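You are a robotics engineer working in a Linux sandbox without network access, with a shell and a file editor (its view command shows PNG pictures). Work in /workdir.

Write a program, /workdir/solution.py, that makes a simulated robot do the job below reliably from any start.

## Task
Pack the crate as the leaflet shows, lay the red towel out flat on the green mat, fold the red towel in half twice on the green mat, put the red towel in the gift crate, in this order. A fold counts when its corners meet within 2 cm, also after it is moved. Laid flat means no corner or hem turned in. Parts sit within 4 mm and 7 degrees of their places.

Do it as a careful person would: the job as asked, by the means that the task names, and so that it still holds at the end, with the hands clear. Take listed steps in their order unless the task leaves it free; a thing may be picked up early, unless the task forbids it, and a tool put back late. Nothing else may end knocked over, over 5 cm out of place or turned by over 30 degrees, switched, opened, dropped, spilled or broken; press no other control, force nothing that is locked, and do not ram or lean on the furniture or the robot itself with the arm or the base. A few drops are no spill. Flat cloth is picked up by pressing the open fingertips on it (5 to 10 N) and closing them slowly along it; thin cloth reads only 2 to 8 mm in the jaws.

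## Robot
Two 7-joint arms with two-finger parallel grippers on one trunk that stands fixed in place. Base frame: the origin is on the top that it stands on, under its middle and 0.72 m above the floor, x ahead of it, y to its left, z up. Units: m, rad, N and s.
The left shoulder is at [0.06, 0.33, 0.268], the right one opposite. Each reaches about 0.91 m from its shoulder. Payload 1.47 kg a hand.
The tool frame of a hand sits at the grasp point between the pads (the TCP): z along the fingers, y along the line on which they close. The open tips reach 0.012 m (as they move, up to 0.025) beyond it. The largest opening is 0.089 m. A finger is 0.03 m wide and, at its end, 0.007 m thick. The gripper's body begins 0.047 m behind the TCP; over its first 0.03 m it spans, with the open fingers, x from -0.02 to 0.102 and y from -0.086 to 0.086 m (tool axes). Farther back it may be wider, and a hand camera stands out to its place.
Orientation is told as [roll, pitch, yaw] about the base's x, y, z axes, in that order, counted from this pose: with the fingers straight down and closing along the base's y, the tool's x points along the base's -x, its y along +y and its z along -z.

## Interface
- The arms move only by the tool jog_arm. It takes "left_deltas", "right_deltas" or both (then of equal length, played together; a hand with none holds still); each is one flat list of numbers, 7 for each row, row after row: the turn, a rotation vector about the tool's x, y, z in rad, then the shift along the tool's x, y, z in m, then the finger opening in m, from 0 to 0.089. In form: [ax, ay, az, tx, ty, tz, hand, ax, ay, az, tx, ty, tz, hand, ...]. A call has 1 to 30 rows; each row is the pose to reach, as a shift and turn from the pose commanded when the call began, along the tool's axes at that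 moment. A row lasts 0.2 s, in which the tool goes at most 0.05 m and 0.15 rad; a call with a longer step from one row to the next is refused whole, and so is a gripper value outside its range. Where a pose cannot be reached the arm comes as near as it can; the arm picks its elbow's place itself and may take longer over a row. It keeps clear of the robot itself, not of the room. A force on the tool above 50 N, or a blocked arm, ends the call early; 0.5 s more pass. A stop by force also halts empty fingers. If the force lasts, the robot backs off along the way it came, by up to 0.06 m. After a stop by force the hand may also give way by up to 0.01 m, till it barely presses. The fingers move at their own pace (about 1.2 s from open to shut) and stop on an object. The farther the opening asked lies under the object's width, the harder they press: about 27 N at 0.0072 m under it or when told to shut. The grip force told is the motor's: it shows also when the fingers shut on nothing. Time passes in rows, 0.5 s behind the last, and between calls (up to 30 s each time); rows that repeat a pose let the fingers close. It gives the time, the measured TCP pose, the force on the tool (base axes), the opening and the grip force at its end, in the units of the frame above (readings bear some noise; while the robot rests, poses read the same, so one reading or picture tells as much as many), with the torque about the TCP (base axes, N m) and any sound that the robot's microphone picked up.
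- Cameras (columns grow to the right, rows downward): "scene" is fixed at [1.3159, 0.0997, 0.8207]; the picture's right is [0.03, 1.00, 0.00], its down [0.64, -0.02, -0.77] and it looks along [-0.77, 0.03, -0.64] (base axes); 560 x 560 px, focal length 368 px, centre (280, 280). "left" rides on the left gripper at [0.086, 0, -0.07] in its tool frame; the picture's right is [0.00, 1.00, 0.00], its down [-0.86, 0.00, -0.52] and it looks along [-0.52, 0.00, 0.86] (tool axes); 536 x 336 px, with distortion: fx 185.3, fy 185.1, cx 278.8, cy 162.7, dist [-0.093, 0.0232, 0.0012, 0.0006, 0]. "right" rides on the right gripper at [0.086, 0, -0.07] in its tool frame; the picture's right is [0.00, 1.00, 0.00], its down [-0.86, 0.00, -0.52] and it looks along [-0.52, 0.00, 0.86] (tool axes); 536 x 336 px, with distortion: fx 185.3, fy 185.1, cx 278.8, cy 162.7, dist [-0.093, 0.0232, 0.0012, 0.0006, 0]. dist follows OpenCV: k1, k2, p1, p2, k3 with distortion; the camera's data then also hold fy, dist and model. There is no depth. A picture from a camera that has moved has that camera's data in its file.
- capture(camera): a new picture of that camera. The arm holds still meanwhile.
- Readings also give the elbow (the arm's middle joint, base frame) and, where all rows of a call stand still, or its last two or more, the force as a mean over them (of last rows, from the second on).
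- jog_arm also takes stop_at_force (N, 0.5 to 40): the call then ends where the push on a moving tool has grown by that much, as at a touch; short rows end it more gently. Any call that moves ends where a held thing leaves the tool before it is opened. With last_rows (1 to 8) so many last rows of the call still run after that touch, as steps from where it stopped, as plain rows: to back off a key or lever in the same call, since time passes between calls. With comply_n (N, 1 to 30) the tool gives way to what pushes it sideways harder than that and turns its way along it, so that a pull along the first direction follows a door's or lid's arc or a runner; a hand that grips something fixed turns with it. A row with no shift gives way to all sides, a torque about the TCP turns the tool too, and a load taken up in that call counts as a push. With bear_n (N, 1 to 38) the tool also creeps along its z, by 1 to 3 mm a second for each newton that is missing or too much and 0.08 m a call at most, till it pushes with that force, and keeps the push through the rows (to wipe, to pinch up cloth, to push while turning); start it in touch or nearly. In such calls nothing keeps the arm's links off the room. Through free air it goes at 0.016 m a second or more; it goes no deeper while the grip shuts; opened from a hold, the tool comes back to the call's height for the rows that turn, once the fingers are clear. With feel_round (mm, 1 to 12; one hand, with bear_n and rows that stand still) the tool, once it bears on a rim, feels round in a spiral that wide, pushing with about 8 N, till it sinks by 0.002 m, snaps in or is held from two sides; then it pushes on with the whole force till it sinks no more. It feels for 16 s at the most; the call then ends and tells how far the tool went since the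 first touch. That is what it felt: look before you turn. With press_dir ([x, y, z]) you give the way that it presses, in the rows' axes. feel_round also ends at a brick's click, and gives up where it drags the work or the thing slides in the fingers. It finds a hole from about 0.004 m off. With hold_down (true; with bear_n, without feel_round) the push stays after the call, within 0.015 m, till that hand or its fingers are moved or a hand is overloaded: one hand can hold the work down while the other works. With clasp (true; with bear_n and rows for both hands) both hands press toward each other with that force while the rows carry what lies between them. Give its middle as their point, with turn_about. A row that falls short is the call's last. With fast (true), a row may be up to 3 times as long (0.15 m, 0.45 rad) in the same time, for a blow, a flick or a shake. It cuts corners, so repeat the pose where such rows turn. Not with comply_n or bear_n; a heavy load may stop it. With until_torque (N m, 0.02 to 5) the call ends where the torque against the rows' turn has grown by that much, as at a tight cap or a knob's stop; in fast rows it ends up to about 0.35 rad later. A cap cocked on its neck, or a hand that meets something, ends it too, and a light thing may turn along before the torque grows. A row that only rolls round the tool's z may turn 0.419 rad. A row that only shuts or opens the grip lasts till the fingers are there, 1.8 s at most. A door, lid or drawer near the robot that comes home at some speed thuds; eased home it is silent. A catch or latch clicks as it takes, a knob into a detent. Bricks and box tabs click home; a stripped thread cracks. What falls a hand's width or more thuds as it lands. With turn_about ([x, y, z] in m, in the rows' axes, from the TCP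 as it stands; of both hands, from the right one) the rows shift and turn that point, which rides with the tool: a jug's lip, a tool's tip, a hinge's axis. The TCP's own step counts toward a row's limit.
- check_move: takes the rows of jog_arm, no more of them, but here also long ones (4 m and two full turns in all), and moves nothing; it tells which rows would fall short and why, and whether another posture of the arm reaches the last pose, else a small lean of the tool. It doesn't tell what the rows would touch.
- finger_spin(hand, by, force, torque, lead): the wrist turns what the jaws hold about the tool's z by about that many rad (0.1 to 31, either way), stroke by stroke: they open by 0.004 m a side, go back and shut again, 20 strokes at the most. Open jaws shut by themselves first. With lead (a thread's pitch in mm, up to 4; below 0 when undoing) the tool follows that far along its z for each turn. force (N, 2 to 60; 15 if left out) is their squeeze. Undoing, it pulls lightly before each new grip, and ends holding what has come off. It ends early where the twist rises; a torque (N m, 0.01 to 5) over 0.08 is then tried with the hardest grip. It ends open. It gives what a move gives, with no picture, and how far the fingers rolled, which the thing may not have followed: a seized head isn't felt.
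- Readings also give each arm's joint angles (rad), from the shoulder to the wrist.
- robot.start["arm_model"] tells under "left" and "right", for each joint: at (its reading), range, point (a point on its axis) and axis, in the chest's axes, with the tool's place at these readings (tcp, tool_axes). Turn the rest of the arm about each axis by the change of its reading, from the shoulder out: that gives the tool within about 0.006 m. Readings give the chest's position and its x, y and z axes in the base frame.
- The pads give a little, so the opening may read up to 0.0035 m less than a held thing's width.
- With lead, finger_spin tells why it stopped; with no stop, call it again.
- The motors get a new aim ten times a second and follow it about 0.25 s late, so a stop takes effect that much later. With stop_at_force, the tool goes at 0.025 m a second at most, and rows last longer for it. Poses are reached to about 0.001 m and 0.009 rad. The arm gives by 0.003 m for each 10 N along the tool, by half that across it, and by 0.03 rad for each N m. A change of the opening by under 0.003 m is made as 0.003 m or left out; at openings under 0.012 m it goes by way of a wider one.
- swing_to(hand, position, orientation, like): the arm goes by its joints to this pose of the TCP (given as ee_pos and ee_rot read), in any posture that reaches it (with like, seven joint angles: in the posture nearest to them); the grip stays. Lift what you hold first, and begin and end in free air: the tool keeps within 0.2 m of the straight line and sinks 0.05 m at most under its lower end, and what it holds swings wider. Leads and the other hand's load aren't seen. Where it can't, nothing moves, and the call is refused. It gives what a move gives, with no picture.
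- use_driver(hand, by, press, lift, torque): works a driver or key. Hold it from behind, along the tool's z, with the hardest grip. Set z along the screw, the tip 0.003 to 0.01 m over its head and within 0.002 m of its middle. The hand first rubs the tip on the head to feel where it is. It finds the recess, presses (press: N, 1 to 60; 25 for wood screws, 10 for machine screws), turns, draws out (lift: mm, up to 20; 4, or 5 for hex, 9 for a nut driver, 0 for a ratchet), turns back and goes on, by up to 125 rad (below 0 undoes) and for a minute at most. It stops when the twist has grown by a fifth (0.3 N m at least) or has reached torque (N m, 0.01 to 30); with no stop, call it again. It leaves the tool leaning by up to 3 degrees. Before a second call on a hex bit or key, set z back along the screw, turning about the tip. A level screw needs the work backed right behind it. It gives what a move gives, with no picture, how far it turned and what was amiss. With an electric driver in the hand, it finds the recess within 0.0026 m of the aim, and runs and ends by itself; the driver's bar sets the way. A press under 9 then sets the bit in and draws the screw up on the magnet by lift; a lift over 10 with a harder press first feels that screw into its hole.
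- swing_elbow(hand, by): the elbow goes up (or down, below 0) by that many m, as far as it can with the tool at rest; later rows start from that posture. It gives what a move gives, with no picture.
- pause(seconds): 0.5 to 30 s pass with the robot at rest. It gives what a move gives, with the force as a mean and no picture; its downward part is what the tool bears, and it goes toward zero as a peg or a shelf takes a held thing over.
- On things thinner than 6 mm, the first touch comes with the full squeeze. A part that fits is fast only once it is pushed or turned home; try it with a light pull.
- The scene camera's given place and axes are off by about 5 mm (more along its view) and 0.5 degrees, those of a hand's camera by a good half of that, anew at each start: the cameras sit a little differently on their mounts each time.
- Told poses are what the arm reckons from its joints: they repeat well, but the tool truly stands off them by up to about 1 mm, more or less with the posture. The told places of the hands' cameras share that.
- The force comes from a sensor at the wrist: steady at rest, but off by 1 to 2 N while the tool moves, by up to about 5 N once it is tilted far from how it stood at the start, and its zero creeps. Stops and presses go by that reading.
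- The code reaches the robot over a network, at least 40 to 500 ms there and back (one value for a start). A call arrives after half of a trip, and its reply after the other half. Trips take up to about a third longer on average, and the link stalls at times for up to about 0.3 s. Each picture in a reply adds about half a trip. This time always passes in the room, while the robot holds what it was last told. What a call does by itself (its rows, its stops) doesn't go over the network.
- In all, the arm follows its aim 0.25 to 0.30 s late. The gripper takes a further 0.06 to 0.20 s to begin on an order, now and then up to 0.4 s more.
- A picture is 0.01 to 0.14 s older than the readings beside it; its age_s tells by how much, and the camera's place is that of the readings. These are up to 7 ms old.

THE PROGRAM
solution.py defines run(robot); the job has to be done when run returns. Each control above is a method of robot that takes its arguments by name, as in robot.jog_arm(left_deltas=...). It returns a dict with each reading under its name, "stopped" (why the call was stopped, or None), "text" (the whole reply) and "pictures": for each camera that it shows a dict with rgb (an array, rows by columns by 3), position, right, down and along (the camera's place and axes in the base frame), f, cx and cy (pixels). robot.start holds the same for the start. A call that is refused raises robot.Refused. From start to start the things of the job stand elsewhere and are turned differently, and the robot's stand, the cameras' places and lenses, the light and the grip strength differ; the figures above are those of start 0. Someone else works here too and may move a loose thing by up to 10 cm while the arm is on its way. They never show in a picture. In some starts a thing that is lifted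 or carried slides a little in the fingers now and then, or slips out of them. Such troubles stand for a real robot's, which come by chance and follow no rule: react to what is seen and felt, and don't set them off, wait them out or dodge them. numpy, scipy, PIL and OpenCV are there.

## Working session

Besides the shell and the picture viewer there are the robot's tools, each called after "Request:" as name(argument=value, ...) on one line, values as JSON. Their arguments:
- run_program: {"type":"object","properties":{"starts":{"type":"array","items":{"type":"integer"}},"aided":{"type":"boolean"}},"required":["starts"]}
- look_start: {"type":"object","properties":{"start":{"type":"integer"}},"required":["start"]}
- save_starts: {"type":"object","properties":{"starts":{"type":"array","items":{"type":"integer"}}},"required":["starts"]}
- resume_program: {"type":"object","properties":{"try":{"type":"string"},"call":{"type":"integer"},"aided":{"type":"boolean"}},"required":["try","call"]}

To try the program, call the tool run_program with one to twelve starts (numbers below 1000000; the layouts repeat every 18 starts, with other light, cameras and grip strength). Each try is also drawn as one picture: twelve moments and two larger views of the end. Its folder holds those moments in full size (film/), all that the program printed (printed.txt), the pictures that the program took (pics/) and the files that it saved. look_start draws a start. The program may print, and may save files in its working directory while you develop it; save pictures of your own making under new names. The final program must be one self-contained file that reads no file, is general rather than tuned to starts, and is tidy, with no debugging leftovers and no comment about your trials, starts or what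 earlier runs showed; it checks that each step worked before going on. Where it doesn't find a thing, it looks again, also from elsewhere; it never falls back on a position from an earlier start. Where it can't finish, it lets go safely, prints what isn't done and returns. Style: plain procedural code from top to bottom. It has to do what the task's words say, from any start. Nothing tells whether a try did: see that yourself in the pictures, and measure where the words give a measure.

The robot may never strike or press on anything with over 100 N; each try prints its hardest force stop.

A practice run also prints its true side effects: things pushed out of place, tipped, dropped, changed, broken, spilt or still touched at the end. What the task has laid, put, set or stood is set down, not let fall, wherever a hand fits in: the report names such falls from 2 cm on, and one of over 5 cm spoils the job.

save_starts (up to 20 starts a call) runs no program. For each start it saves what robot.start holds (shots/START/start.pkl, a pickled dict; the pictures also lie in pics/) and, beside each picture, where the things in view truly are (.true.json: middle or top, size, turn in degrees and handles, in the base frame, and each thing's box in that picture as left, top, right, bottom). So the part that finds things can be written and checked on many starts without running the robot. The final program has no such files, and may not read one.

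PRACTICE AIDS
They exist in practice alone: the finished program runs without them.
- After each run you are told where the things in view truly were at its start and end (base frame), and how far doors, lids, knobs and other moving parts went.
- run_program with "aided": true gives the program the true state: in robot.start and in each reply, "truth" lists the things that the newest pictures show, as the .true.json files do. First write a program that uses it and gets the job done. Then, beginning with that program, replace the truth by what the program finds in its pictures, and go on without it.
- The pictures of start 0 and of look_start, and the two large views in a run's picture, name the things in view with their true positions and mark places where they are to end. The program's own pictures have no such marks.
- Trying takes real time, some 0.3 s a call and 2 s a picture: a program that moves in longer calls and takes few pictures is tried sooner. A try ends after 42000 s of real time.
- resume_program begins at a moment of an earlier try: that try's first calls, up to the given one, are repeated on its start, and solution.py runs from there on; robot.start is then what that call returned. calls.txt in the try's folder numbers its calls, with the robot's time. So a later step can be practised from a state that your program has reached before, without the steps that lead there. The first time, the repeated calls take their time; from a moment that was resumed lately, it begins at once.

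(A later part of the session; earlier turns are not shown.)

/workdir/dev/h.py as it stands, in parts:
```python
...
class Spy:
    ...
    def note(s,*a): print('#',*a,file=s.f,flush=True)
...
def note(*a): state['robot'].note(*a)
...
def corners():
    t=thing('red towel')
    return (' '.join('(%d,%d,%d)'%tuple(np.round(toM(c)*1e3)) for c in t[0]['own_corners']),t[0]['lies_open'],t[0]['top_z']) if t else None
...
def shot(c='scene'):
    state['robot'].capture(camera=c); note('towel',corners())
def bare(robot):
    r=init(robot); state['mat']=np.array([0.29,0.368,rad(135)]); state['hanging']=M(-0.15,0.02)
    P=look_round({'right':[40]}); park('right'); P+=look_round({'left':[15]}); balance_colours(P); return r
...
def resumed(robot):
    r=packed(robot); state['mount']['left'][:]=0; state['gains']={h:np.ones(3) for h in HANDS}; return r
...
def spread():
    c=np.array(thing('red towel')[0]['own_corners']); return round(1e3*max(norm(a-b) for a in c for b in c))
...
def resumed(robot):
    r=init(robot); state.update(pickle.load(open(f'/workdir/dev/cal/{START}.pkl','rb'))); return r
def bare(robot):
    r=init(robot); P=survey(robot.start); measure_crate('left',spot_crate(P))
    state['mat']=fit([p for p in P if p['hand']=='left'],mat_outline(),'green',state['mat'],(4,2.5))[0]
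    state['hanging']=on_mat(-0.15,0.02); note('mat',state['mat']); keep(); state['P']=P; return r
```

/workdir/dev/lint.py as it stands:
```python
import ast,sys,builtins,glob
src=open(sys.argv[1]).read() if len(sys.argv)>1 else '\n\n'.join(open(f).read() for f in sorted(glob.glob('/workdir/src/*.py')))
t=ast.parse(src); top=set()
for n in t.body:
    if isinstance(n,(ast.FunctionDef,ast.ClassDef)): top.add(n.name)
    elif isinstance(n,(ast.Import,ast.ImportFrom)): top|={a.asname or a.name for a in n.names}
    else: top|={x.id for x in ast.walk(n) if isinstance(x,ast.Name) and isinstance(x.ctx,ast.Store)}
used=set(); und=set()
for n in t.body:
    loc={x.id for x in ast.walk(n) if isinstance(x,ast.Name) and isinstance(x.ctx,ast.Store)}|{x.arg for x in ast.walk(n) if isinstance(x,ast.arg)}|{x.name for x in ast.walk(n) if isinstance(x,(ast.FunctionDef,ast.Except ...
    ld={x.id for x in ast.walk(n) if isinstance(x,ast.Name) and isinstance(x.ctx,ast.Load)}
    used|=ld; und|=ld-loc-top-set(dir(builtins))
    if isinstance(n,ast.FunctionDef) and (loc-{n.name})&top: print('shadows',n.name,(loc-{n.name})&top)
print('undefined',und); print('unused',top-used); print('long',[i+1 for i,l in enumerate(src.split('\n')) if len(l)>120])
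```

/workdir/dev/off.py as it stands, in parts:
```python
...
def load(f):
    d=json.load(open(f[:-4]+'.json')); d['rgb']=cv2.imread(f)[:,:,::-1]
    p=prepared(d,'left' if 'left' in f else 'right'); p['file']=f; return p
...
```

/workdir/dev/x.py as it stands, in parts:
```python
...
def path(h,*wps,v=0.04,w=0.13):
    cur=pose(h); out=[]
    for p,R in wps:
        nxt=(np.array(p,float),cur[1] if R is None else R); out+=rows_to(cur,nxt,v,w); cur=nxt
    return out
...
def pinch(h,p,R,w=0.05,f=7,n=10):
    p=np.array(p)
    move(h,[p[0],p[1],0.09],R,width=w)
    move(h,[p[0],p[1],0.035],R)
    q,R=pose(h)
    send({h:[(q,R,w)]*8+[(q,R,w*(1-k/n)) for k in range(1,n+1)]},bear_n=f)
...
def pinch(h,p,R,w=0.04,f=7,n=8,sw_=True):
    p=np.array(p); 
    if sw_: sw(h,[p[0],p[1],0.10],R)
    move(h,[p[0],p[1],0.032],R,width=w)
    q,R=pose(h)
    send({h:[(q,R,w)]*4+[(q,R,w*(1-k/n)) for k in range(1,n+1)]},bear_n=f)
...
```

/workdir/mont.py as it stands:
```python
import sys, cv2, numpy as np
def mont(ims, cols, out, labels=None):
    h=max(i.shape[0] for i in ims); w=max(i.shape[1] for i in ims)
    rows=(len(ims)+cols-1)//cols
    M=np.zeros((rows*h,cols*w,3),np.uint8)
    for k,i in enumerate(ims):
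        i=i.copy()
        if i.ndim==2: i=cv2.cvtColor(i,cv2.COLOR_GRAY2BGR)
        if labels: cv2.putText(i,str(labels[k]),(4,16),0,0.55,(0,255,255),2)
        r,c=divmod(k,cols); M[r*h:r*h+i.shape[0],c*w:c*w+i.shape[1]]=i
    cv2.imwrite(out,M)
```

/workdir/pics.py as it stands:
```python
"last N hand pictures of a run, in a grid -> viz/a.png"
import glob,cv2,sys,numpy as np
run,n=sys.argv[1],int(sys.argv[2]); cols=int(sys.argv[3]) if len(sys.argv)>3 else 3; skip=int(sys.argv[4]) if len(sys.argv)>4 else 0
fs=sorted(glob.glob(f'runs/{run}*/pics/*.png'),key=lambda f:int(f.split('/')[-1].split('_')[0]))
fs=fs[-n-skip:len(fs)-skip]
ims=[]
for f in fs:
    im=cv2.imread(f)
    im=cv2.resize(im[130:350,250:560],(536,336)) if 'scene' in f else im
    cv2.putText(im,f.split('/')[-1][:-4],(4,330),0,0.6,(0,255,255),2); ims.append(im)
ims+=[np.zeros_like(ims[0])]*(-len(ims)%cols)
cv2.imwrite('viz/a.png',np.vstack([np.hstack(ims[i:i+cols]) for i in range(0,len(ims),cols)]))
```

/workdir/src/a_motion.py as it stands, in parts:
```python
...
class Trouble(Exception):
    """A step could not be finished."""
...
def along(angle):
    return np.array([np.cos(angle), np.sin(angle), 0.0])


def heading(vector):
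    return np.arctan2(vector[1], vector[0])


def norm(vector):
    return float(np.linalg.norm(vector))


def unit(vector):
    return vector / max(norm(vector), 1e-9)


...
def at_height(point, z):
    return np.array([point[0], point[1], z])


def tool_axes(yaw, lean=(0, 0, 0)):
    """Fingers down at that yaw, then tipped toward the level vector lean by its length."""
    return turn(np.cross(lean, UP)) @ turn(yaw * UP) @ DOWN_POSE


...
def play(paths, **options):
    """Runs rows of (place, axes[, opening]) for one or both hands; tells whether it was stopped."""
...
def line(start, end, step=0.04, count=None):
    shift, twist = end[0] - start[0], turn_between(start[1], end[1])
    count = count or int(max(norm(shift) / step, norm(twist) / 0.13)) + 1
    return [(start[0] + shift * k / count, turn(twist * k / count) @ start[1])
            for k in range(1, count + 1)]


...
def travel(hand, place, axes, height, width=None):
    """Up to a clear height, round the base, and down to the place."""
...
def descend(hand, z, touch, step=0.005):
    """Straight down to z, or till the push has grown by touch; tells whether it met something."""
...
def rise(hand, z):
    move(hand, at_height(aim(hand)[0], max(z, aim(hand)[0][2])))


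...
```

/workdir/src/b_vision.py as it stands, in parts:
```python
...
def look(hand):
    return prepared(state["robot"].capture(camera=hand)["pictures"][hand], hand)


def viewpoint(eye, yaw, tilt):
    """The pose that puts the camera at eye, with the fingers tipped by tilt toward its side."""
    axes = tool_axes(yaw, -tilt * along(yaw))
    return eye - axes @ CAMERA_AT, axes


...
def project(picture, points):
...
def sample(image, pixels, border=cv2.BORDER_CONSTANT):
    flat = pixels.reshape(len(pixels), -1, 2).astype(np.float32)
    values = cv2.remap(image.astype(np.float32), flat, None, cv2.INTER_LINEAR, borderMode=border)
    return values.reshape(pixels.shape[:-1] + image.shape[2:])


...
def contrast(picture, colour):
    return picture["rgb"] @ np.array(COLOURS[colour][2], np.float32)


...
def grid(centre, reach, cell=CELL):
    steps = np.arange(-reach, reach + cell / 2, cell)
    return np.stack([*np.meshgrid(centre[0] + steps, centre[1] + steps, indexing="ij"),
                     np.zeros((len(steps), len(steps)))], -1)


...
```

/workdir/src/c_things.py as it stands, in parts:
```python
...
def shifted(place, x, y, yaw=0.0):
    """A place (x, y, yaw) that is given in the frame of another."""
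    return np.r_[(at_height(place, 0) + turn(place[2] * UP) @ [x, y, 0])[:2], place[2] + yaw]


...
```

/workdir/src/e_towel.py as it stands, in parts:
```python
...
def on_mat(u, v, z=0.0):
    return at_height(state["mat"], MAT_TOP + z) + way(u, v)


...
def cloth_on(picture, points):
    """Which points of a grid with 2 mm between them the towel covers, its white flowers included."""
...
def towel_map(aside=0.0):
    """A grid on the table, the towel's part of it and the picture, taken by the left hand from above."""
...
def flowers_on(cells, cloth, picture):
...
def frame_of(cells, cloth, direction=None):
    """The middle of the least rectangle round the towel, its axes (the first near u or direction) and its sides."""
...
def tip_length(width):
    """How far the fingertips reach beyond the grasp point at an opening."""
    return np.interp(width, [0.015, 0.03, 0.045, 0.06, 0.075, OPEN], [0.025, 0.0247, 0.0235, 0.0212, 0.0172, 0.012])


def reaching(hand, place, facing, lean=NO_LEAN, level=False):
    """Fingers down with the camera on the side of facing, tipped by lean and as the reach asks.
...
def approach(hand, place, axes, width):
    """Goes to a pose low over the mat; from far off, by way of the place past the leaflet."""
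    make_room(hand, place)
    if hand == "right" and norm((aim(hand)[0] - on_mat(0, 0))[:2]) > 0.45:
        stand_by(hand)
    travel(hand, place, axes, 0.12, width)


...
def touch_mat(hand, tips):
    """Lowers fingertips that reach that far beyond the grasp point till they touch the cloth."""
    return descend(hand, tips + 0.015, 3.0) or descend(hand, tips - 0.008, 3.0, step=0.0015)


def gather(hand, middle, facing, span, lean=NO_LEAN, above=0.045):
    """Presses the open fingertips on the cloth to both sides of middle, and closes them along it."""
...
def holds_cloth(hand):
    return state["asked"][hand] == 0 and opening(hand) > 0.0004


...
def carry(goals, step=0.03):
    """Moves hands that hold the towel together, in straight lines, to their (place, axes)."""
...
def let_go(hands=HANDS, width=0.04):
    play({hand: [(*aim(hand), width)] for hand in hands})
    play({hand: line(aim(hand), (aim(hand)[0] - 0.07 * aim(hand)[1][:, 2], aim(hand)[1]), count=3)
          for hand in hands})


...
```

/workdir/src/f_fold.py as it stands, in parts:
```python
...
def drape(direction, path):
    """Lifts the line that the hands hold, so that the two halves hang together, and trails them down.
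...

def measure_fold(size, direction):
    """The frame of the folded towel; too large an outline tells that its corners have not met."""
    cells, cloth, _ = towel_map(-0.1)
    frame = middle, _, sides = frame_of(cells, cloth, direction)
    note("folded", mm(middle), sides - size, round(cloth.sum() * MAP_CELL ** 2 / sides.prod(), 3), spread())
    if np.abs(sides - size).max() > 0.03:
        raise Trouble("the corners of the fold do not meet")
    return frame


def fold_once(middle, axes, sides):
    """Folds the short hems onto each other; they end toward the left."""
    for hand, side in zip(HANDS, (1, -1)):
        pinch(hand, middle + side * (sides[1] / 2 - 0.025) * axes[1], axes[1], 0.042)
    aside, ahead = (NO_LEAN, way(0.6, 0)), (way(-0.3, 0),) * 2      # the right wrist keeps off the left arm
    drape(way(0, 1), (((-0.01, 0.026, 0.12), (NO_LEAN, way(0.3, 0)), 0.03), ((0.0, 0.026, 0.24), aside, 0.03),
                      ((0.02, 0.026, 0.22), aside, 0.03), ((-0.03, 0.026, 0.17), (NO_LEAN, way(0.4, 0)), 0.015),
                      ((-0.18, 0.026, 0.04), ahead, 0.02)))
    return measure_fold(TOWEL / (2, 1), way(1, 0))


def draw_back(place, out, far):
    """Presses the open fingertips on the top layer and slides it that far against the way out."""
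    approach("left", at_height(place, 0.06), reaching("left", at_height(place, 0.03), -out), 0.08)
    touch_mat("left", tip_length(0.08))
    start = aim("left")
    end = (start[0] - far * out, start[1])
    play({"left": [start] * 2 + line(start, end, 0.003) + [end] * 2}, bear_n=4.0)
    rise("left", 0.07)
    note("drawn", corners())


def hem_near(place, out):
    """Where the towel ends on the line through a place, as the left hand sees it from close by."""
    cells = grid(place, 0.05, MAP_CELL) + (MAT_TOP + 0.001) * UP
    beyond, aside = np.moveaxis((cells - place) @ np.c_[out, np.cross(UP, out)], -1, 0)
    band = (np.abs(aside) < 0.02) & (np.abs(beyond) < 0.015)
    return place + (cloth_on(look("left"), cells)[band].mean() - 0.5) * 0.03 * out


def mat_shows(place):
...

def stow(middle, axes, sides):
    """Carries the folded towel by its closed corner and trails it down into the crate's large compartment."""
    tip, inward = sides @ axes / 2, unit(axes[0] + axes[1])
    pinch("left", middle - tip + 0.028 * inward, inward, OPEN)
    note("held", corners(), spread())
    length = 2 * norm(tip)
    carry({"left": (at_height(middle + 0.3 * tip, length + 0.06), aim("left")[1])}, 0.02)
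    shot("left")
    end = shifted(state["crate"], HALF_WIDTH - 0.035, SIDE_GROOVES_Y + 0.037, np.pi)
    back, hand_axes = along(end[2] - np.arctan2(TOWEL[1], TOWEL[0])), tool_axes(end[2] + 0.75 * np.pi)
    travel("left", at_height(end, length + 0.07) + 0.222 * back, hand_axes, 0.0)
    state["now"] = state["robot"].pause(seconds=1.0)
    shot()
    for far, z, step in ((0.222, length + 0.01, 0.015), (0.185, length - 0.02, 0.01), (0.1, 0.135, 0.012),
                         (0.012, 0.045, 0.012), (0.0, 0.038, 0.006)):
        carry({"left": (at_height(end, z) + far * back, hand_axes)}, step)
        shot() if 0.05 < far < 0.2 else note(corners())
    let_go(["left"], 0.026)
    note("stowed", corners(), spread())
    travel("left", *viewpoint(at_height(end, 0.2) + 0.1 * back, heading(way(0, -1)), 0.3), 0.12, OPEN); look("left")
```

```bash
cd /workdir && ls -d runs/096* && grep '^#' runs/096_start13/log.txt | cut -c1-330; python pics.py 096 6
```

```text
runs/096_start13
# map ('(184,156,1) (-214,161,1) (-209,-110,12) (180,-113,11)', 0.99, 0.015)
# gathered left (-16,137,0) 0.0024 28.2
# gathered right (-16,-87,0) 0.0024 27.8
# hangs ('(-3,154,30) (-7,161,30) (2,-103,34) (44,-107,42)', 0.09, 0.233)
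# map ('(-13,170,1) (-26,173,1) (-8,-103,1) (-6,-104,13)', 0.5, 0.021)
# folded (-107,31,0) [0.0001 0.0021] 0.997 278
# drawn ('(-18,165,1) (-26,173,1) (-8,-103,1) (-14,-102,13)', 0.51, 0.018)
# hem (-9,39,0) (-14,39,0)
# gathered left (-26,38,0) 0.0008 27.8
# tent ('(-6,153,1) (-26,173,1) (-8,-103,1) (-4,-85,14)', 0.5, 0.048)
# FAILED Trouble('the lower layer was not caught') [('run', 6), ('fold_again', 1571), ('pinch_open_end', 1557)]
```

View /workdir/viz/a.png

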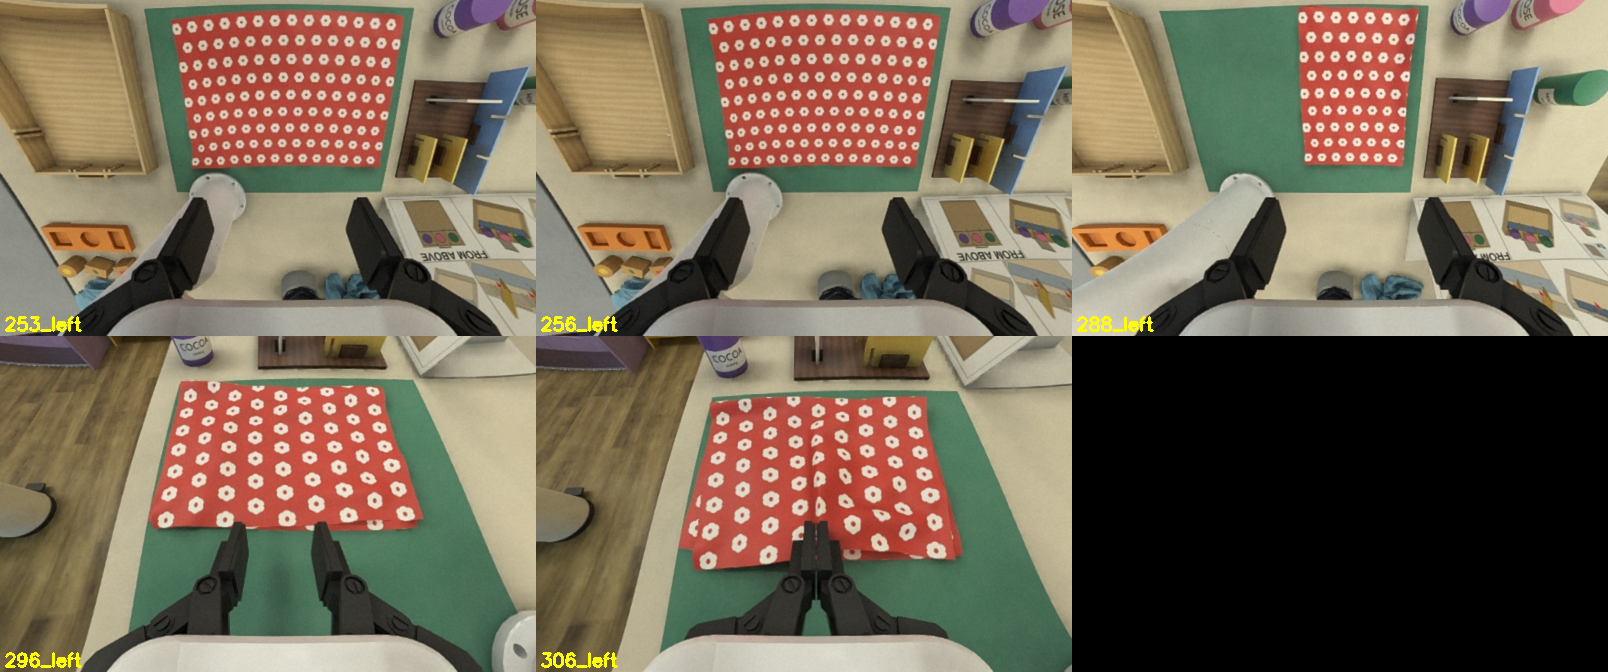

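```bash
cd /workdir && python - <<'E'
p='/workdir/src/f_fold.py'
s=open(p).read()
a,b=s.index('def measure_fold'),s.index('def stow')
s=s[:a]+'''def measure_fold(size, direction):
    """The map and frame of the folded towel; too large an outline tells that its corners have not met."""
    view = cells, cloth, _ = towel_map(-0.1)
    frame = middle, _, sides = frame_of(cells, cloth, direction)
    note("folded", mm(middle), sides - size, round(cloth.sum() * MAP_CELL ** 2 / sides.prod(), 3), spread())
    if np.abs(sides - size).max() > 0.02:
        raise Trouble("the corners of the fold do not meet")
    return view, frame


def hem_near(cells, cloth, place, out):
    """Where the towel ends on the line through a place."""
    beyond, aside = np.moveaxis((cells - place) @ np.c_[out, np.cross(UP, out)], -1, 0)
    band = (np.abs(aside) < 0.025) & (np.abs(beyond) < 0.016)
    return place + (cloth[band].mean() - 0.5) * 0.032 * out


def end_pattern(view, middle, axes, sides):
    """Where the flowers on top lie from the middle of the towel's left end."""
    spots = (flowers_on(*view) - hem_near(*view[:2], middle + sides[0] / 2 * axes[0], axes[0])) @ axes.T
    return spots[(np.abs(spots - (-0.055, 0)) < (0.036, 0.05)).all(1)]


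def draw_back(place, out, far):
    """Presses the open fingertips on the top layer and slides it that far against the way out."""
    approach("left", at_height(place, 0.06), reaching("left", at_height(place, 0.03), -out), 0.08)
    touch_mat("left", tip_length(0.08))
    start = aim("left")
    end = (start[0] - far * out, start[1])
    play({"left": [start] * 2 + line(start, end, 0.003) + [end] * 2}, bear_n=4.0)
    rise("left", 0.07)
    note("drawn", corners())


def fold_once(view):
    """Folds the short hems onto each other, toward the left, with a narrow strip of the lower one bare."""
    middle, axes, sides = frame_of(*view[:2])
    flat = end_pattern(view, middle, axes, sides)
    for hand, side in zip(HANDS, (1, -1)):
        pinch(hand, middle + (0.005, side * (sides[1] / 2 - 0.025)) @ axes, axes[1], 0.042)
    aside, ahead = (NO_LEAN, way(0.6, 0)), (way(-0.3, 0),) * 2      # the right wrist keeps off the left arm
    drape(way(0, 1), (((-0.01, 0.02, 0.12), (NO_LEAN, way(0.3, 0)), 0.03), ((0.0, 0.02, 0.24), aside, 0.03),
                      ((0.02, 0.02, 0.225), aside, 0.03), ((-0.04, 0.02, 0.175), (NO_LEAN, way(0.4, 0)), 0.015),
                      ((-0.175, 0.02, 0.045), ahead, 0.02), ((-0.19, 0.02, 0.04), ahead, 0.008)))
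    for _ in range(4):
        view, (middle, axes, sides) = measure_fold(TOWEL / (2, 1), way(1, 0))
        back, aside = (flat[:, None] - end_pattern(view, middle, axes, sides)).reshape(-1, 2).T
        strips = back[(np.abs(aside) < 0.008) & (np.abs(back - STRIP) < PITCH / 2)]
        note("strip", np.round(np.sort(strips) * 1e3, 1))
        if len(strips) < 3:
            break
        lacking = STRIP - np.median(strips)
        if -0.004 < lacking < 0.0015:
            return middle, axes, sides
        draw_back(middle - 0.025 * axes[0], axes[0], lacking + np.copysign(0.002, lacking))
    raise Trouble("the short hems do not lie on each other")


def pinch_open_end(middle, axes, sides):
    """Fingers only pick up the layer that they touch, so they lean onto the bare strip of the lower one."""
    out = axes[0]
    hem, lean = middle + sides[0] / 2 * out, -LEAN * out
    travel("left", at_height(hem + 0.03 * out, 0.07), tool_axes(heading(out), lean), 0.07, 0.045)
    cells = grid(hem, 0.05, MAP_CELL) + (MAT_TOP + 0.001) * UP
    seen = hem_near(cells, cloth_on(look("left"), cells), hem, out)
    note("hem", mm(hem), mm(seen))
    gather("left", seen - (0.003 + 0.015 * np.cos(LEAN)) * out, -out, 0.045, lean=lean)
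    rise("left", 0.07)
    note("tent", corners())
    picture, corner = look("left"), middle + (sides / 2 - (0.015, 0.004)) * (1, -1) @ axes
    left_bare = np.median(sample(contrast(picture, "green"), project(picture, grid(corner, 0.004, MAP_CELL)))) > 3
    if not holds_cloth("left") or not left_bare:
        raise Trouble("the lower layer was not caught")


STRIP, LEAN = 0.008, 0.9


def fold_again(middle, axes, sides):
    """Folds the long hems onto each other; the four corners end on the far left."""
    middle = middle + 0.004 * axes[1]       # the lower half takes the longer way round the bend
    pinch_open_end(middle, axes, sides)
    pinch("right", middle + (0.008 - sides[0] / 2) * axes[0], axes[0], 0.05)
    end, forth = np.array([-0.035, 0.0]), np.array([0.82, -0.57])
    drape(way(0.57, 0.82), [((*(end - far * forth), z), (NO_LEAN, lean * way(*forth)), step) for far, z, lean, step in (
        (0.11, 0.14, 0.0, 0.03), (0.17, 0.19, 0.0, 0.03), (0.175, 0.16, 0.0, 0.03), (0.1, 0.115, 0.0, 0.015),
        (0.02, 0.04, 0.15, 0.02), (0.0, 0.038, 0.25, 0.01))])
    return measure_fold(TOWEL / 2, way(0.57, 0.82))[1]


'''+s[b:]
open(p,'w').write(s)
E
cat > solution.py <<'E'
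import sys; sys.path.insert(0,'/workdir')
from dev.h import *
@guarded
def run(robot):
    r=resumed(robot)
    stow(*fold_again(*fold_once(towel_map())))
E
python dev/lint.py; cat src/b_vision.py; cat dev/maps.py | head -30
```

```text
undefined {'corners', 'note', 'mm', 'spread', 'thing', 'shot'}
unused {'put_board', 'take_tin', 'take_board', 'lay_out', 'board_yaws', 'spot_crate', 'spot_tin', 'fold_again', 'put_tin', 'stow', 'measure_boards', 'measure_crate', 'survey', 'fold_once'}
long [815, 883, 1310]
# ---------------------------------------------------------------- pictures

# Each colour: its range of hue in degrees, its least saturation, and weights on red, green and
# blue that make it stand out from the table.
COLOURS = {
    "wood": ((24, 44), 0.36, (1.0, 0.0, 0.0)),
    "green": ((105, 175), 0.12, (-1.0, 1.0, 0.0)),
    "blue": ((190, 240), 0.1, (-1.0, 0.0, 1.0)),
    "yellow": ((38, 62), 0.48, (0.0, 1.0, -1.2)),
    "pink": ((325, 360), 0.11, (1.0, -1.0, 0.0)),
    "purple": ((255, 310), 0.1, (0.0, -1.0, 1.0)),
    "white": ((0, 360), 0.0, (0.0, 0.0, 0.7)),
    "red": ((342, 376), 0.45, (1.0, -1.0, 0.0)),
}


def prepared(picture, hand):
    rgb = (np.asarray(picture["rgb"]) * state["gains"][hand]).astype(np.float32)
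    hsv = cv2.cvtColor(cv2.GaussianBlur(rgb, (0, 0), 0.7) / 255, cv2.COLOR_RGB2HSV)
    fingers = (hsv[..., 2] < 0.27) & (hsv[..., 1] * hsv[..., 2] < 0.075)
    fingers[:172] = False
    fingers[274:] = True
    fingers = cv2.morphologyEx(fingers.astype(np.uint8), cv2.MORPH_OPEN, np.ones((3, 3)))
    return {"hand": hand, "raw": picture, "rgb": rgb, "hsv": hsv,
            "free": cv2.dilate(fingers, np.ones((7, 7))) == 0,
            "told": (np.array(picture["position"]),
                     np.array([picture["right"], picture["down"], picture["along"]]).T),
            "focal": np.array([picture["f"], picture.get("fy", picture["f"])]),
            "centre": np.array([picture["cx"], picture["cy"]]), "dist": np.array(picture["dist"])}


def look(hand):
    return prepared(state["robot"].capture(camera=hand)["pictures"][hand], hand)


def viewpoint(eye, yaw, tilt):
    """The pose that puts the camera at eye, with the fingers tipped by tilt toward its side."""
    axes = tool_axes(yaw, -tilt * along(yaw))
    return eye - axes @ CAMERA_AT, axes


def camera(picture):
    """The camera's place and axes, corrected for how it really sits on its mount."""
    (place, axes), mount = picture["told"], state["mount"][picture["hand"]]
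    return place + axes @ mount[:3], axes @ turn(mount[3:])


def project(picture, points):
    place, axes = camera(picture)
    seen = (points - place) @ axes
    x, y = (seen[..., k] / np.maximum(seen[..., 2], 1e-3) for k in (0, 1))
    k1, k2, p1, p2, k3 = picture["dist"]
    r2 = x * x + y * y
    gain = 1 + r2 * (k1 + r2 * (k2 + r2 * k3))
    bent = np.stack([x * gain + 2 * p1 * x * y + p2 * (r2 + 2 * x * x),
                     y * gain + 2 * p2 * x * y + p1 * (r2 + 2 * y * y)], -1)
    return np.clip(picture["centre"] + picture["focal"] * bent, -5000, 5000)


def sample(image, pixels, border=cv2.BORDER_CONSTANT):
    flat = pixels.reshape(len(pixels), -1, 2).astype(np.float32)
    values = cv2.remap(image.astype(np.float32), flat, None, cv2.INTER_LINEAR, borderMode=border)
    return values.reshape(pixels.shape[:-1] + image.shape[2:])


def coloured(picture, colour):
    (low, high), least, _ = COLOURS[colour]
    hue, saturation, value = np.moveaxis(picture["hsv"], -1, 0)
    return ((hue - low) % 360 < high - low) & (saturation > least) & (value > 0.18)


def contrast(picture, colour):
    return picture["rgb"] @ np.array(COLOURS[colour][2], np.float32)


# ---------------------------------------------------------------- a rough search from above

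CELL = 0.005


def grid(centre, reach, cell=CELL):
    steps = np.arange(-reach, reach + cell / 2, cell)
    return np.stack([*np.meshgrid(centre[0] + steps, centre[1] + steps, indexing="ij"),
                     np.zeros((len(steps), len(steps)))], -1)


def votes(pictures, colour, heights, cells, ignore=None):
    """For each cell, the share of the views that show the colour at these heights above it."""
    hits, views = 0.0, 0.0
    for picture in pictures:
        free = picture["free"] & ~ignore(picture) if ignore else picture["free"]
        layers = np.dstack([coloured(picture, colour) & free, free])
        for z in heights:
            seen = sample(layers, project(picture, cells + z * UP))
            hits, views = hits + seen[..., 0], views + seen[..., 1]
    return hits / np.maximum(views, 1.3 * len(heights))


def search(layer, cells, size, yaws, count=1, margin=0.006):
    """The best (score, [x, y, yaw]) of a rectangle, or of a disc, that is full inside and empty around."""
    offsets = grid((0, 0), norm(size) / 2 + 0.035)
    scores = []
    for yaw in yaws:
        local = offsets @ turn(yaw * UP)
        beyond = (np.max(np.abs(local[..., :2]) - np.array(size) / 2, -1) if len(size) == 2
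                  else np.linalg.norm(local, axis=-1) - size[0] / 2)
        inside, around = beyond < 0.002, (beyond > margin) & (beyond < margin + 0.014)
        kernels = [inside / inside.sum() - side / side.sum()
                   for side in (around & (local[..., 1] > 0), around & (local[..., 1] < 0))]
        scores.append(np.min([cv2.filter2D(layer.astype(float), -1, kernel) for kernel in kernels], 0))
    best, which = np.max(scores, 0), np.argmax(scores, 0)
    found = []
    for _ in range(count):
        index = np.unravel_index(np.argmax(best), best.shape)
        found.append((best[index], np.r_[cells[index][:2], yaws[which[index]]]))
        best[np.linalg.norm(cells - cells[index], axis=-1) < 0.045] = -1
    return found


# ---------------------------------------------------------------- fitting outlines to pictures

def edge(start, end, face, other, spacing, least=1):
    """Samples (point, half length, face normal, face normal) of the edge between two faces."""
    start, end = np.array(start, float), np.array(end, float)
    count = max(least, round(norm(end - start) / spacing))
    step = (end - start) / count
    return [(start + (k + 0.5) * step, 0.35 * step, face, other) for k in range(count)]


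def prism(corners, low, high, spacing):
    """The edges of an upright convex solid; its corners go round counter-clockwise."""
    corners = [at_height(corner, 0) for corner in corners]
    edges, least = [], 4 if len(corners) == 4 else 1
    for before, a, b in zip(corners[-1:] + corners, corners, corners[1:] + corners):
        side, last_side = unit(np.cross(b - a, UP)), unit(np.cross(a - before, UP))
        edges += edge(a + high * UP, b + high * UP, UP, side, spacing, least)
        edges += edge(a + low * UP, b + low * UP, -UP, side, spacing, least)
        edges += edge(a + low * UP, a + high * UP, side, last_side, spacing)
    return np.array(edges)


def rectangle(length, width):
    return [np.array([x * length, y * width]) / 2 for x, y in ((1, 1), (-1, 1), (-1, -1), (1, -1))]


def level_frame(place):
    return at_height(place, 0), turn(place[2] * UP)


def find_edges(picture, outline, frame, colour, reach):
    """Which samples of the outline are in view and found, and where and across what they lie."""
    origin, axes = frame
    points, half, face, other = (outline[:, k] @ axes.T for k in range(4))
    points = points + origin
    sight = camera(picture)[0] - points
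    on_outline = (((sight * face).sum(1) > 0) != ((sight * other).sum(1) > 0)) | (face == other).all(1)
    pixels = project(picture, points)
    tangent = project(picture, points + half) - pixels
    normal = tangent[:, ::-1] * [-1, 1] / (np.linalg.norm(tangent, axis=1, keepdims=True) + 1e-9)
    outward = project(picture, points + 1e-4 * (face + other)) - pixels
    normal *= np.sign((normal * outward).sum(1, keepdims=True))
    across = np.arange(-reach - 1.5, reach + 1.6, 0.25)
    patch = (pixels[:, None, None] + across[:, None, None] * normal[:, None, None]
             + np.linspace(-1, 1, 5)[:, None] * tangent[:, None, None])
    profile = sample(contrast(picture, colour), patch, cv2.BORDER_REPLICATE).mean(2)
    fall = -4 * ndimage.gaussian_filter1d(profile, 2.5, axis=1, order=1)
    peak = np.argmax(fall[:, 6:-6], 1) + 6
    a, b, c = (fall[np.arange(len(peak)), peak + k] for k in (-1, 0, 1))
    offset = across[peak] + 0.125 * np.clip((a - c) / np.minimum(a - 2 * b + c, -1e-6), -2, 2)
    in_view = on_outline & (sample(picture["free"], pixels[:, None] + [[-3, -3], [3, 3]]).min(1) > 0.9)
    found = in_view & (b >= np.maximum(a, c)) & (b > 3.5)
    return in_view, found, pixels + offset[:, None] * normal, normal, np.minimum(b / 14, 1)


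def fit(pictures, outline, colour, guess, reaches=(4, 2.5, 1.5), frame=level_frame, calibrate=False):
    """Moves a guess till the outline lies on the pictures' edges; also gives the share that does.

    With calibrate, the seat of the camera on its mount is found along with it.
    """
    hand, count = pictures[0]["hand"], len(guess)
    values = np.r_[guess, state["mount"][hand] if calibrate else []]
    stiffness = np.r_[[150.0, 150.0, 15.0][:count], [100.0] * 3, [60.0] * 3][:len(values)]

    def misses(trial, edges, expected=None):
        if calibrate:
            state["mount"][hand] = trial[count:].copy()
        origin, axes = frame(trial[:count])
        gaps = [((project(picture, origin + outline[found, 0] @ axes.T) - pixels[found])
                 * normal[found]).sum(1) * (1 if expected is None else weight[found])
                for picture, (_, found, pixels, normal, weight) in zip(pictures, edges)]
        return np.concatenate(gaps if expected is None else gaps + [(trial - expected) * stiffness])

    for reach in reaches:
        edges = [find_edges(picture, outline, frame(values[:count]), colour, reach)
                 for picture in pictures]
        expected = np.r_[values[:count], np.zeros(6)][:len(values)]
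        values = least_squares(misses, values, args=(edges, expected), loss="soft_l1",
                               f_scale=0.15 * reach, x_scale=1e-3, max_nfev=12).x
        gaps = misses(values, edges)
    in_view = sum(seen[0].sum() for seen in edges)
    return values[:count], (np.abs(gaps) < 0.6 * reaches[-1]).sum() / max(in_view, 8)


def best_fit(pictures, outline, colour, guesses, reaches=(4, 2.5, 1.5)):
    return max((fit(pictures, outline, colour, guess, reaches) for guess in guesses),
               key=lambda result: result[1])
from off import *
import pickle,re
state['robot']=type('R',(),{'note':lambda s,*a:print(*a)})()
def maps(pattern):
    out=[]
    for d in sorted(glob.glob(f'/workdir/runs/{pattern}')):
        s=int(d.split('start')[1]); 
        if not os.path.exists(d+'/log.txt'): continue
        L=open(d+'/log.txt').read().split('\n')
        notes=[l for l in L if l.startswith('# map')]
        fs=[]
        for f in sorted(glob.glob(d+'/pics/*_left.png')):
            j=json.load(open(f[:-4]+'.json'))
            p=np.array(j['position'])
            if abs(p[2]-0.36)<0.006 and abs(toM(p)[1]-.03)<0.03 and abs(toM(p)[0])<0.14: fs.append((f,abs(toM(p)[0])<0.06))
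        for k,(f,ok) in enumerate(fs):
            if ok: out.append((s,f,notes[k] if len(notes)==len(fs) else ''))
    return out
def setup(s): 
    state.update(pickle.load(open(f'/workdir/dev/cal/{s}.pkl','rb')))
def rect(pic,cell=0.001,ru=0.3,rv=0.25,z=0.005):
    u=np.arange(ru,-ru,-cell); v=np.arange(rv,-rv,-cell)
    P=on_mat(0,0.02)+z*UP-MAT_TOP*UP+v[:,None,None]*way(0,1)+u[None,:,None]*way(1,0)
    return P,sample(pic['rgb'],project(pic,P)).clip(0,255).astype(np.uint8)[:,:,::-1].copy()
if __name__=='__main__':
    ims=[];labs=[]
    for s,f,n in maps(sys.argv[1]):
        setup(s); P,im=rect(load(f),0.0025); ims.append(im); m=re.search(r"', ([01]\.\d+)",n); labs.append(f"{f.split('/')[3][:3]}_{s}:{os.path.basename(f)[:3]} {m.group(1) if m else ''}")
    a=int(sys.argv[2]) if len(sys.argv)>2 else 0
    print(len(ims)); mont(ims[a:a+36],6,'/workdir/viz/a.png',labs[a:a+36])
```

```bash
cd /workdir/dev && cat off.py | head -30; cat > t7.py <<'E'
from off import *
import pickle
state['robot']=type('R',(),{'note':lambda s,*a:print(*a)})()
state.update(pickle.load(open('/workdir/dev/state0.pkl','rb'))); state['mat']=np.array([0.29,0.368,rad(135)]); state['mount']['left'][:]=0; state['gains']={h:np.ones(3) for h in HANDS}
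def view(f):
    p=load(f); cells=grid(on_mat(0,0.02),0.4,MAP_CELL)+(MAT_TOP+0.002)*UP; return cells,cloth_on(p,cells),p
a=view('/workdir/runs/096_start13/pics/256_left.png'); b=view('/workdir/runs/096_start13/pics/288_left.png')
flat=end_pattern(a,*frame_of(*a[:2])); fo=end_pattern(b,*frame_of(*b[:2],way(1,0)))
print(np.round(flat*1e3,1).tolist()); print(np.round(fo*1e3,1).tolist())
back,aside=(flat[:,None]-fo).reshape(-1,2).T
print(np.round(np.sort(back[(np.abs(aside) < 0.008) & (np.abs(back - STRIP) < PITCH / 2)])*1e3,1))
E
python t7.py
```

```text
import sys; sys.path.insert(0,'/workdir')
from dev.h import *
import json,os
from mont import mont
state.update(mount={h:np.zeros(6) for h in HANDS},gains={h:np.ones(3) for h in HANDS})
def load(f):
    d=json.load(open(f[:-4]+'.json')); d['rgb']=cv2.imread(f)[:,:,::-1]
    p=prepared(d,'left' if 'left' in f else 'right'); p['file']=f; return p
def loadrun(run): return [load(f) for f in sorted(glob.glob(f'/workdir/runs/{run}/pics/*.png')) if 'scene' not in f]
def truth(s):
    T={}
    for f in glob.glob(f'/workdir/shots/{s%18}/pics/*.true.json'):
        for t in json.load(open(f))['things']:
            p=np.array(t.get('centre',t.get('top'))); L=T.setdefault(t['name'],[])
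            if not any(np.allclose(p,q) for q in L): L.append(p)
    return T
def overlay(pic,items,sc=2):
    im=cv2.resize(pic['rgb'][:,:,::-1].clip(0,255).astype(np.uint8),None,fx=sc,fy=sc,interpolation=cv2.INTER_CUBIC)
    for outline,frame,colour in items:
        v,f,q,n,w=find_edges(pic,outline,frame,colour,1.5); uv=project(pic,frame[0]+outline[:,0]@frame[1].T)
        for a,b,o in zip(uv[v],q[v],f[v]):
            cv2.circle(im,tuple(np.round((a+.5)*sc-.5).astype(int).tolist()),1,(255,0,0),-1)
            if o: cv2.circle(im,tuple(np.round((b+.5)*sc-.5).astype(int).tolist()),1,(0,0,255),-1)
    return im
[[-19.5, -37.4], [-46.1, -33.7], [-32.8, -5.2], [-72.4, -31.3], [-19.8, 24.4], [-59.7, -1.9], [-46.0, 26.8], [-86.6, -0.3], [-73.6, 29.3]]
[[-20.0, -32.6], [-47.9, -31.5], [-33.9, -1.1], [-75.2, -30.2], [-21.2, 29.6], [-61.7, -0.4], [-48.4, 29.4], [-89.8, 0.3], [-75.7, 30.7]]
[0.5 1.  1.5 1.8 2.  2.  2.3 2.8 3.1]
```

Request:
resume_program(try="079_start13", call=214, aided=true)

```text
start 13: the program ran to its end; ended at 614 s after 111 calls; force stops 0; side effects: none; picture: runs/097_start13/film.png
truly, at the start (base frame, m): long divider middle [0.544, 0.056, 0.031], turned -135.0 degrees; short divider middle [0.47, 0.067, 0.031], turned -135.0 degrees; short divider middle [0.428, 0.11, 0.031], turned -135.0 degrees; greeting board middle [0.527, 0.166, 0.049], turned 135.0 degrees; tea tin middle [0.661, 0.059, 0.035], turned -73.0 degrees; candle tin middle [0.694, 0.203, 0.031], turned -126.0 degrees; cocoa tin middle [0.61, 0.27, 0.033], turned -108.0 degrees; red towel middle [0.269, 0.386, 0.025], its own corners [[0.279, 0.375, 0.004], [0.181, 0.463, 0.009], [0.311, 0.311, 0.047], [0.346, 0.314, 0.004]], 20% lying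 open; green mat top [0.29, 0.368, 0.003], turned 135.0 degrees; gift crate leaflet middle [0.409, -0.148, 0.133], turned 136.0 degrees
truly, at the end (base frame, m): long divider middle [0.544, 0.056, 0.031], turned -135.0 degrees; short divider middle [0.47, 0.067, 0.031], turned -135.0 degrees; short divider middle [0.428, 0.11, 0.031], turned -135.0 degrees; greeting board middle [0.527, 0.166, 0.049], turned 135.0 degrees; tea tin middle [0.661, 0.059, 0.035], turned -73.0 degrees; candle tin middle [0.694, 0.203, 0.031], turned -126.0 degrees; cocoa tin middle [0.61, 0.27, 0.033], turned -108.0 degrees; red towel middle [0.07, 0.664, 0.016], its own corners [[0.05, 0.773, 0.008], [0.064, 0.781, 0.012], [0.072, 0.774, 0.008], [0.038, 0.693, 0.006]], 24% lying open; green mat top [0.29, 0.368, 0.003], turned 135.0 degrees; gift crate top [0.064, 0.686, 0.005], turned 135.0 degrees; gift crate middle [0.032, 0.654, 0.021], turned 135.0 degrees; gift crate leaflet middle [0.409, -0.148, 0.133], turned 136.0 degrees
```

```bash
cd /workdir && grep '^#' runs/097_start13/log.txt | cut -c1-230; python pics.py 097 9
```

```text
# map ('(184,156,1) (-214,161,1) (-209,-110,12) (180,-113,11)', 0.99, 0.015)
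# gathered left (-10,137,0) 0.0024 27.7
# gathered right (-13,-87,0) 0.0024 28.1
# hangs ('(-5,146,31) (-13,154,31) (4,-108,33) (45,-113,41)', 0.09, 0.232)
# map ('(-16,156,1) (-23,156,1) (-22,-117,1) (-18,-117,11)', 0.5, 0.018)
# folded (-116,20,0) [ 0.0009 -0.0001] 1.0 274
# strip [1.2 1.2 1.8 2.4 2.4 2.7 3.1 3.8 4. ]
# drawn ('(-21,155,2) (-23,156,1) (-22,-117,1) (-23,-115,11)', 0.51, 0.014)
# map ('(-21,155,2) (-23,156,1) (-22,-117,1) (-23,-115,11)', 0.51, 0.014)
# folded (-118,21,0) [-0.0007 -0.0009] 1.0 272
# strip [3.8 3.8 4.  5.2 5.6 5.7 6.6 6.9]
# drawn ('(-21,154,2) (-23,156,1) (-22,-117,1) (-25,-114,11)', 0.5, 0.014)
# map ('(-21,154,2) (-23,156,1) (-22,-117,1) (-25,-114,11)', 0.5, 0.014)
# folded (-119,20,0) [-0.0005 -0.0015] 0.999 272
# strip [6.8 7.3 7.3 8.2 8.5 8.5 8.9 9.8]
# hem (-20,25,0) (-19,25,0)
# gathered left (-31,25,0) 0.0027 27.8
# tent ('(-10,136,2) (-11,137,1) (-4,-86,1) (-7,-82,10)', 0.46, 0.062)
# gathered right (-209,24,0) 0.002 21.6
# hangs ('(-131,173,43) (-124,182,40) (-128,172,41) (-108,155,48)', 0.1, 0.187)
# map ('(-86,139,6) (-82,147,5) (-78,138,3) (-73,132,1)', 0.27, 0.022)
# folded (-80,26,0) [-0.0013  0.005 ] 0.989 18
# gathered left (-81,-68,0) 0.0048 28.5
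# held ('(-81,129,6) (-78,135,4) (-74,129,2) (-67,125,1)', 0.21, 0.058) 15
# towel ('(-86,153,151) (-98,144,134) (-96,140,137) (-74,95,120)', 0.12, 0.316)
# towel ('(561,179,163) (549,190,146) (547,189,149) (511,135,133)', 0.12, 0.329)
# ('(562,179,103) (549,190,86) (547,189,89) (511,134,74)', 0.12, 0.269)
# towel ('(530,158,73) (518,169,55) (516,168,59) (479,115,43)', 0.12, 0.238)
# towel ('(502,137,40) (488,137,6) (475,141,3) (419,79,10)', 0.14, 0.15)
# ('(471,119,3) (463,136,9) (453,137,5) (414,62,3)', 0.21, 0.062)
# ('(461,116,4) (455,134,9) (445,134,5) (409,56,3)', 0.21, 0.056)
# stowed ('(457,116,5) (452,132,9) (441,133,5) (408,52,3)', 0.24, 0.045) 92
```

View /workdir/viz/a.png

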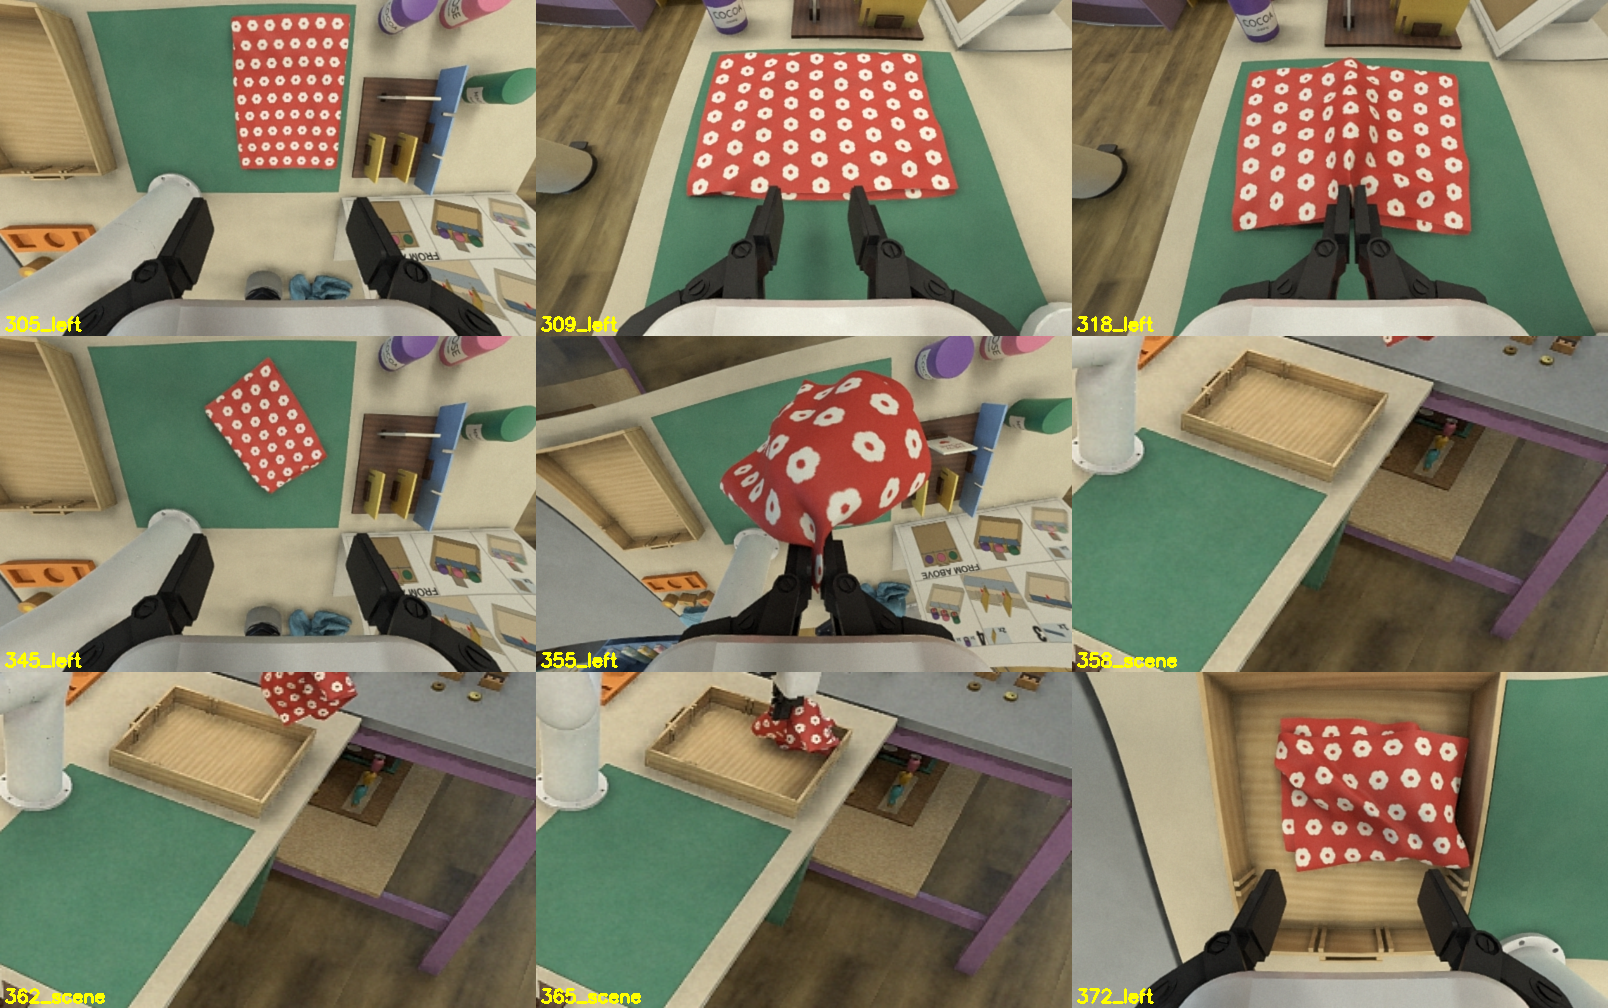

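```bash
cd /workdir && mkdir -p bak/097 && cp src/*.py bak/097/ && python - <<'E'
p='/workdir/src/f_fold.py'
s=open(p).read()
s=s.replace("pinch(hand, middle + (0.005, side * (sides[1] / 2 - 0.025)) @ axes, axes[1], 0.042)","pinch(hand, middle + side * (sides[1] / 2 - 0.025) * axes[1], axes[1], 0.042)")
s=s.replace("lacking + np.copysign(0.002, lacking)","1.3 * lacking + np.copysign(0.002, lacking)")
s=s.replace("(sides / 2 - (0.015, 0.004))","(sides / 2 - (0.015, 0.008))")
s=s[:s.index('def fold_again')]+'''def fold_again(middle, axes, sides):
    """Folds the long hems onto each other; the four corners end on the far left."""
    pinch_open_end(middle, axes, sides)
    pinch("right", middle + (0.008 - sides[0] / 2) * axes[0], axes[0], 0.05)
    end, forth = np.array([-0.035, 0.0]), np.array([0.82, -0.57])
    drape(way(0.57, 0.82), [((*(end - far * forth), z), np.outer(leans, way(*forth)), step) for far, z, leans, step in (
        (0.11, 0.14, (0, 0), 0.03), (0.175, 0.19, (0, 0), 0.03), (0.18, 0.16, (0, 0), 0.03), (0.11, 0.115, (0, 0), 0.015),
        (0.035, 0.038, (-0.3, 0.1), 0.02), (0.025, 0.034, (-0.35, 0.1), 0.005), (0.0, 0.034, (-0.35, 0.15), 0.006))])
    return measure_fold(TOWEL / 2, way(0.57, 0.82))[1]


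def stow(middle, axes, sides, depth=0.028, pitch=0.5, low=0.036):
    """Carries the folded towel by its four corners and trails it down into the crate's large compartment."""
    tip, outward = sides @ axes / 2, unit(axes[0] + axes[1])
    pinch("left", middle + tip - depth * outward, outward, OPEN)
    note("held", corners(), spread())
    length = 2 * norm(tip)
    carry({"left": (at_height(middle - 0.3 * tip, length + 0.06), aim("left")[1])}, 0.02)
    end = shifted(state["crate"], 0.045 - HALF_WIDTH, HALF_DEPTH - 0.045, np.pi)
    forth, outward = along(end[2] - np.arctan2(TOWEL[1], TOWEL[0])), along(end[2] - np.pi / 4)

    def over(far, z, lean):
        return at_height(end, z) - far * forth, tool_axes(heading(-outward), lean * outward)

    travel("left", *over(0.17, length + 0.09, 0.2), 0.0)
    state["now"] = state["robot"].pause(seconds=1.0)
    shot()
    for far, z, lean, step in ((0.17, length - 0.01, 0.2, 0.015), (0.08, 0.15, 0.3, 0.012),
                               (-0.005, 0.06, pitch, 0.012), (0.005, low, pitch, 0.005)):
        carry({"left": over(far, z, lean)}, step)
        shot() if far > 0.05 else note(corners(), spread())
    let_go(["left"], 0.035)
    note("stowed", corners(), spread())
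    view = viewpoint(at_height(end, 0.13) - 0.03 * forth, heading(way(0, -1)), 0.4)
    travel("left", *view, 0.1, OPEN); look("left")
    travel("left", *over(0.0, 0.07, 0.0), 0.09, 0.0)
    descend("left", 0.02, 3.0, step=0.003); note("pressed", corners(), spread())
    rise("left", 0.09)
    note("patted", corners(), spread())
    travel("left", *view, 0.1, OPEN); look("left")
'''
open(p,'w').write(s)
E
python - <<'E'
import sys; sys.path.insert(0,'/workdir')
from dev.h import *
state.update(pickle.load(open('/workdir/dev/state0.pkl','rb'))); state['mat']=np.array([0.29,0.368,rad(135)])
end = shifted(state["crate"], 0.045 - HALF_WIDTH, HALF_DEPTH - 0.045, np.pi)
forth, outward = along(end[2] - np.arctan2(TOWEL[1], TOWEL[0])), along(end[2] - np.pi / 4)
ax=tool_axes(heading(-outward), 0.5 * outward)
print(mm(at_height(end,0)),forth@U,forth@V,'cam',ax[:,0]@np.c_[U,V,UP],'fingers',ax[:,2]@np.c_[U,V,UP])
print(pickle.load(open('/workdir/shots/0/start.pkl','rb'))['arm_model']['left']['range'])
E
```

```text
(457,114,-3) 0.8188793136741086 0.5739657390791031 cam [0.6186 0.6225 0.4794] fingers [ 0.3379  0.3401 -0.8776]
[[-3.05433, 3.05433], [-2.02458, 2.05949], [-3.05433, 3.05433], [-0.05236, 3.15905], [-3.05433, 3.05433], [-1.65806, 3.10669], [-3.05433, 3.05433]]
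```

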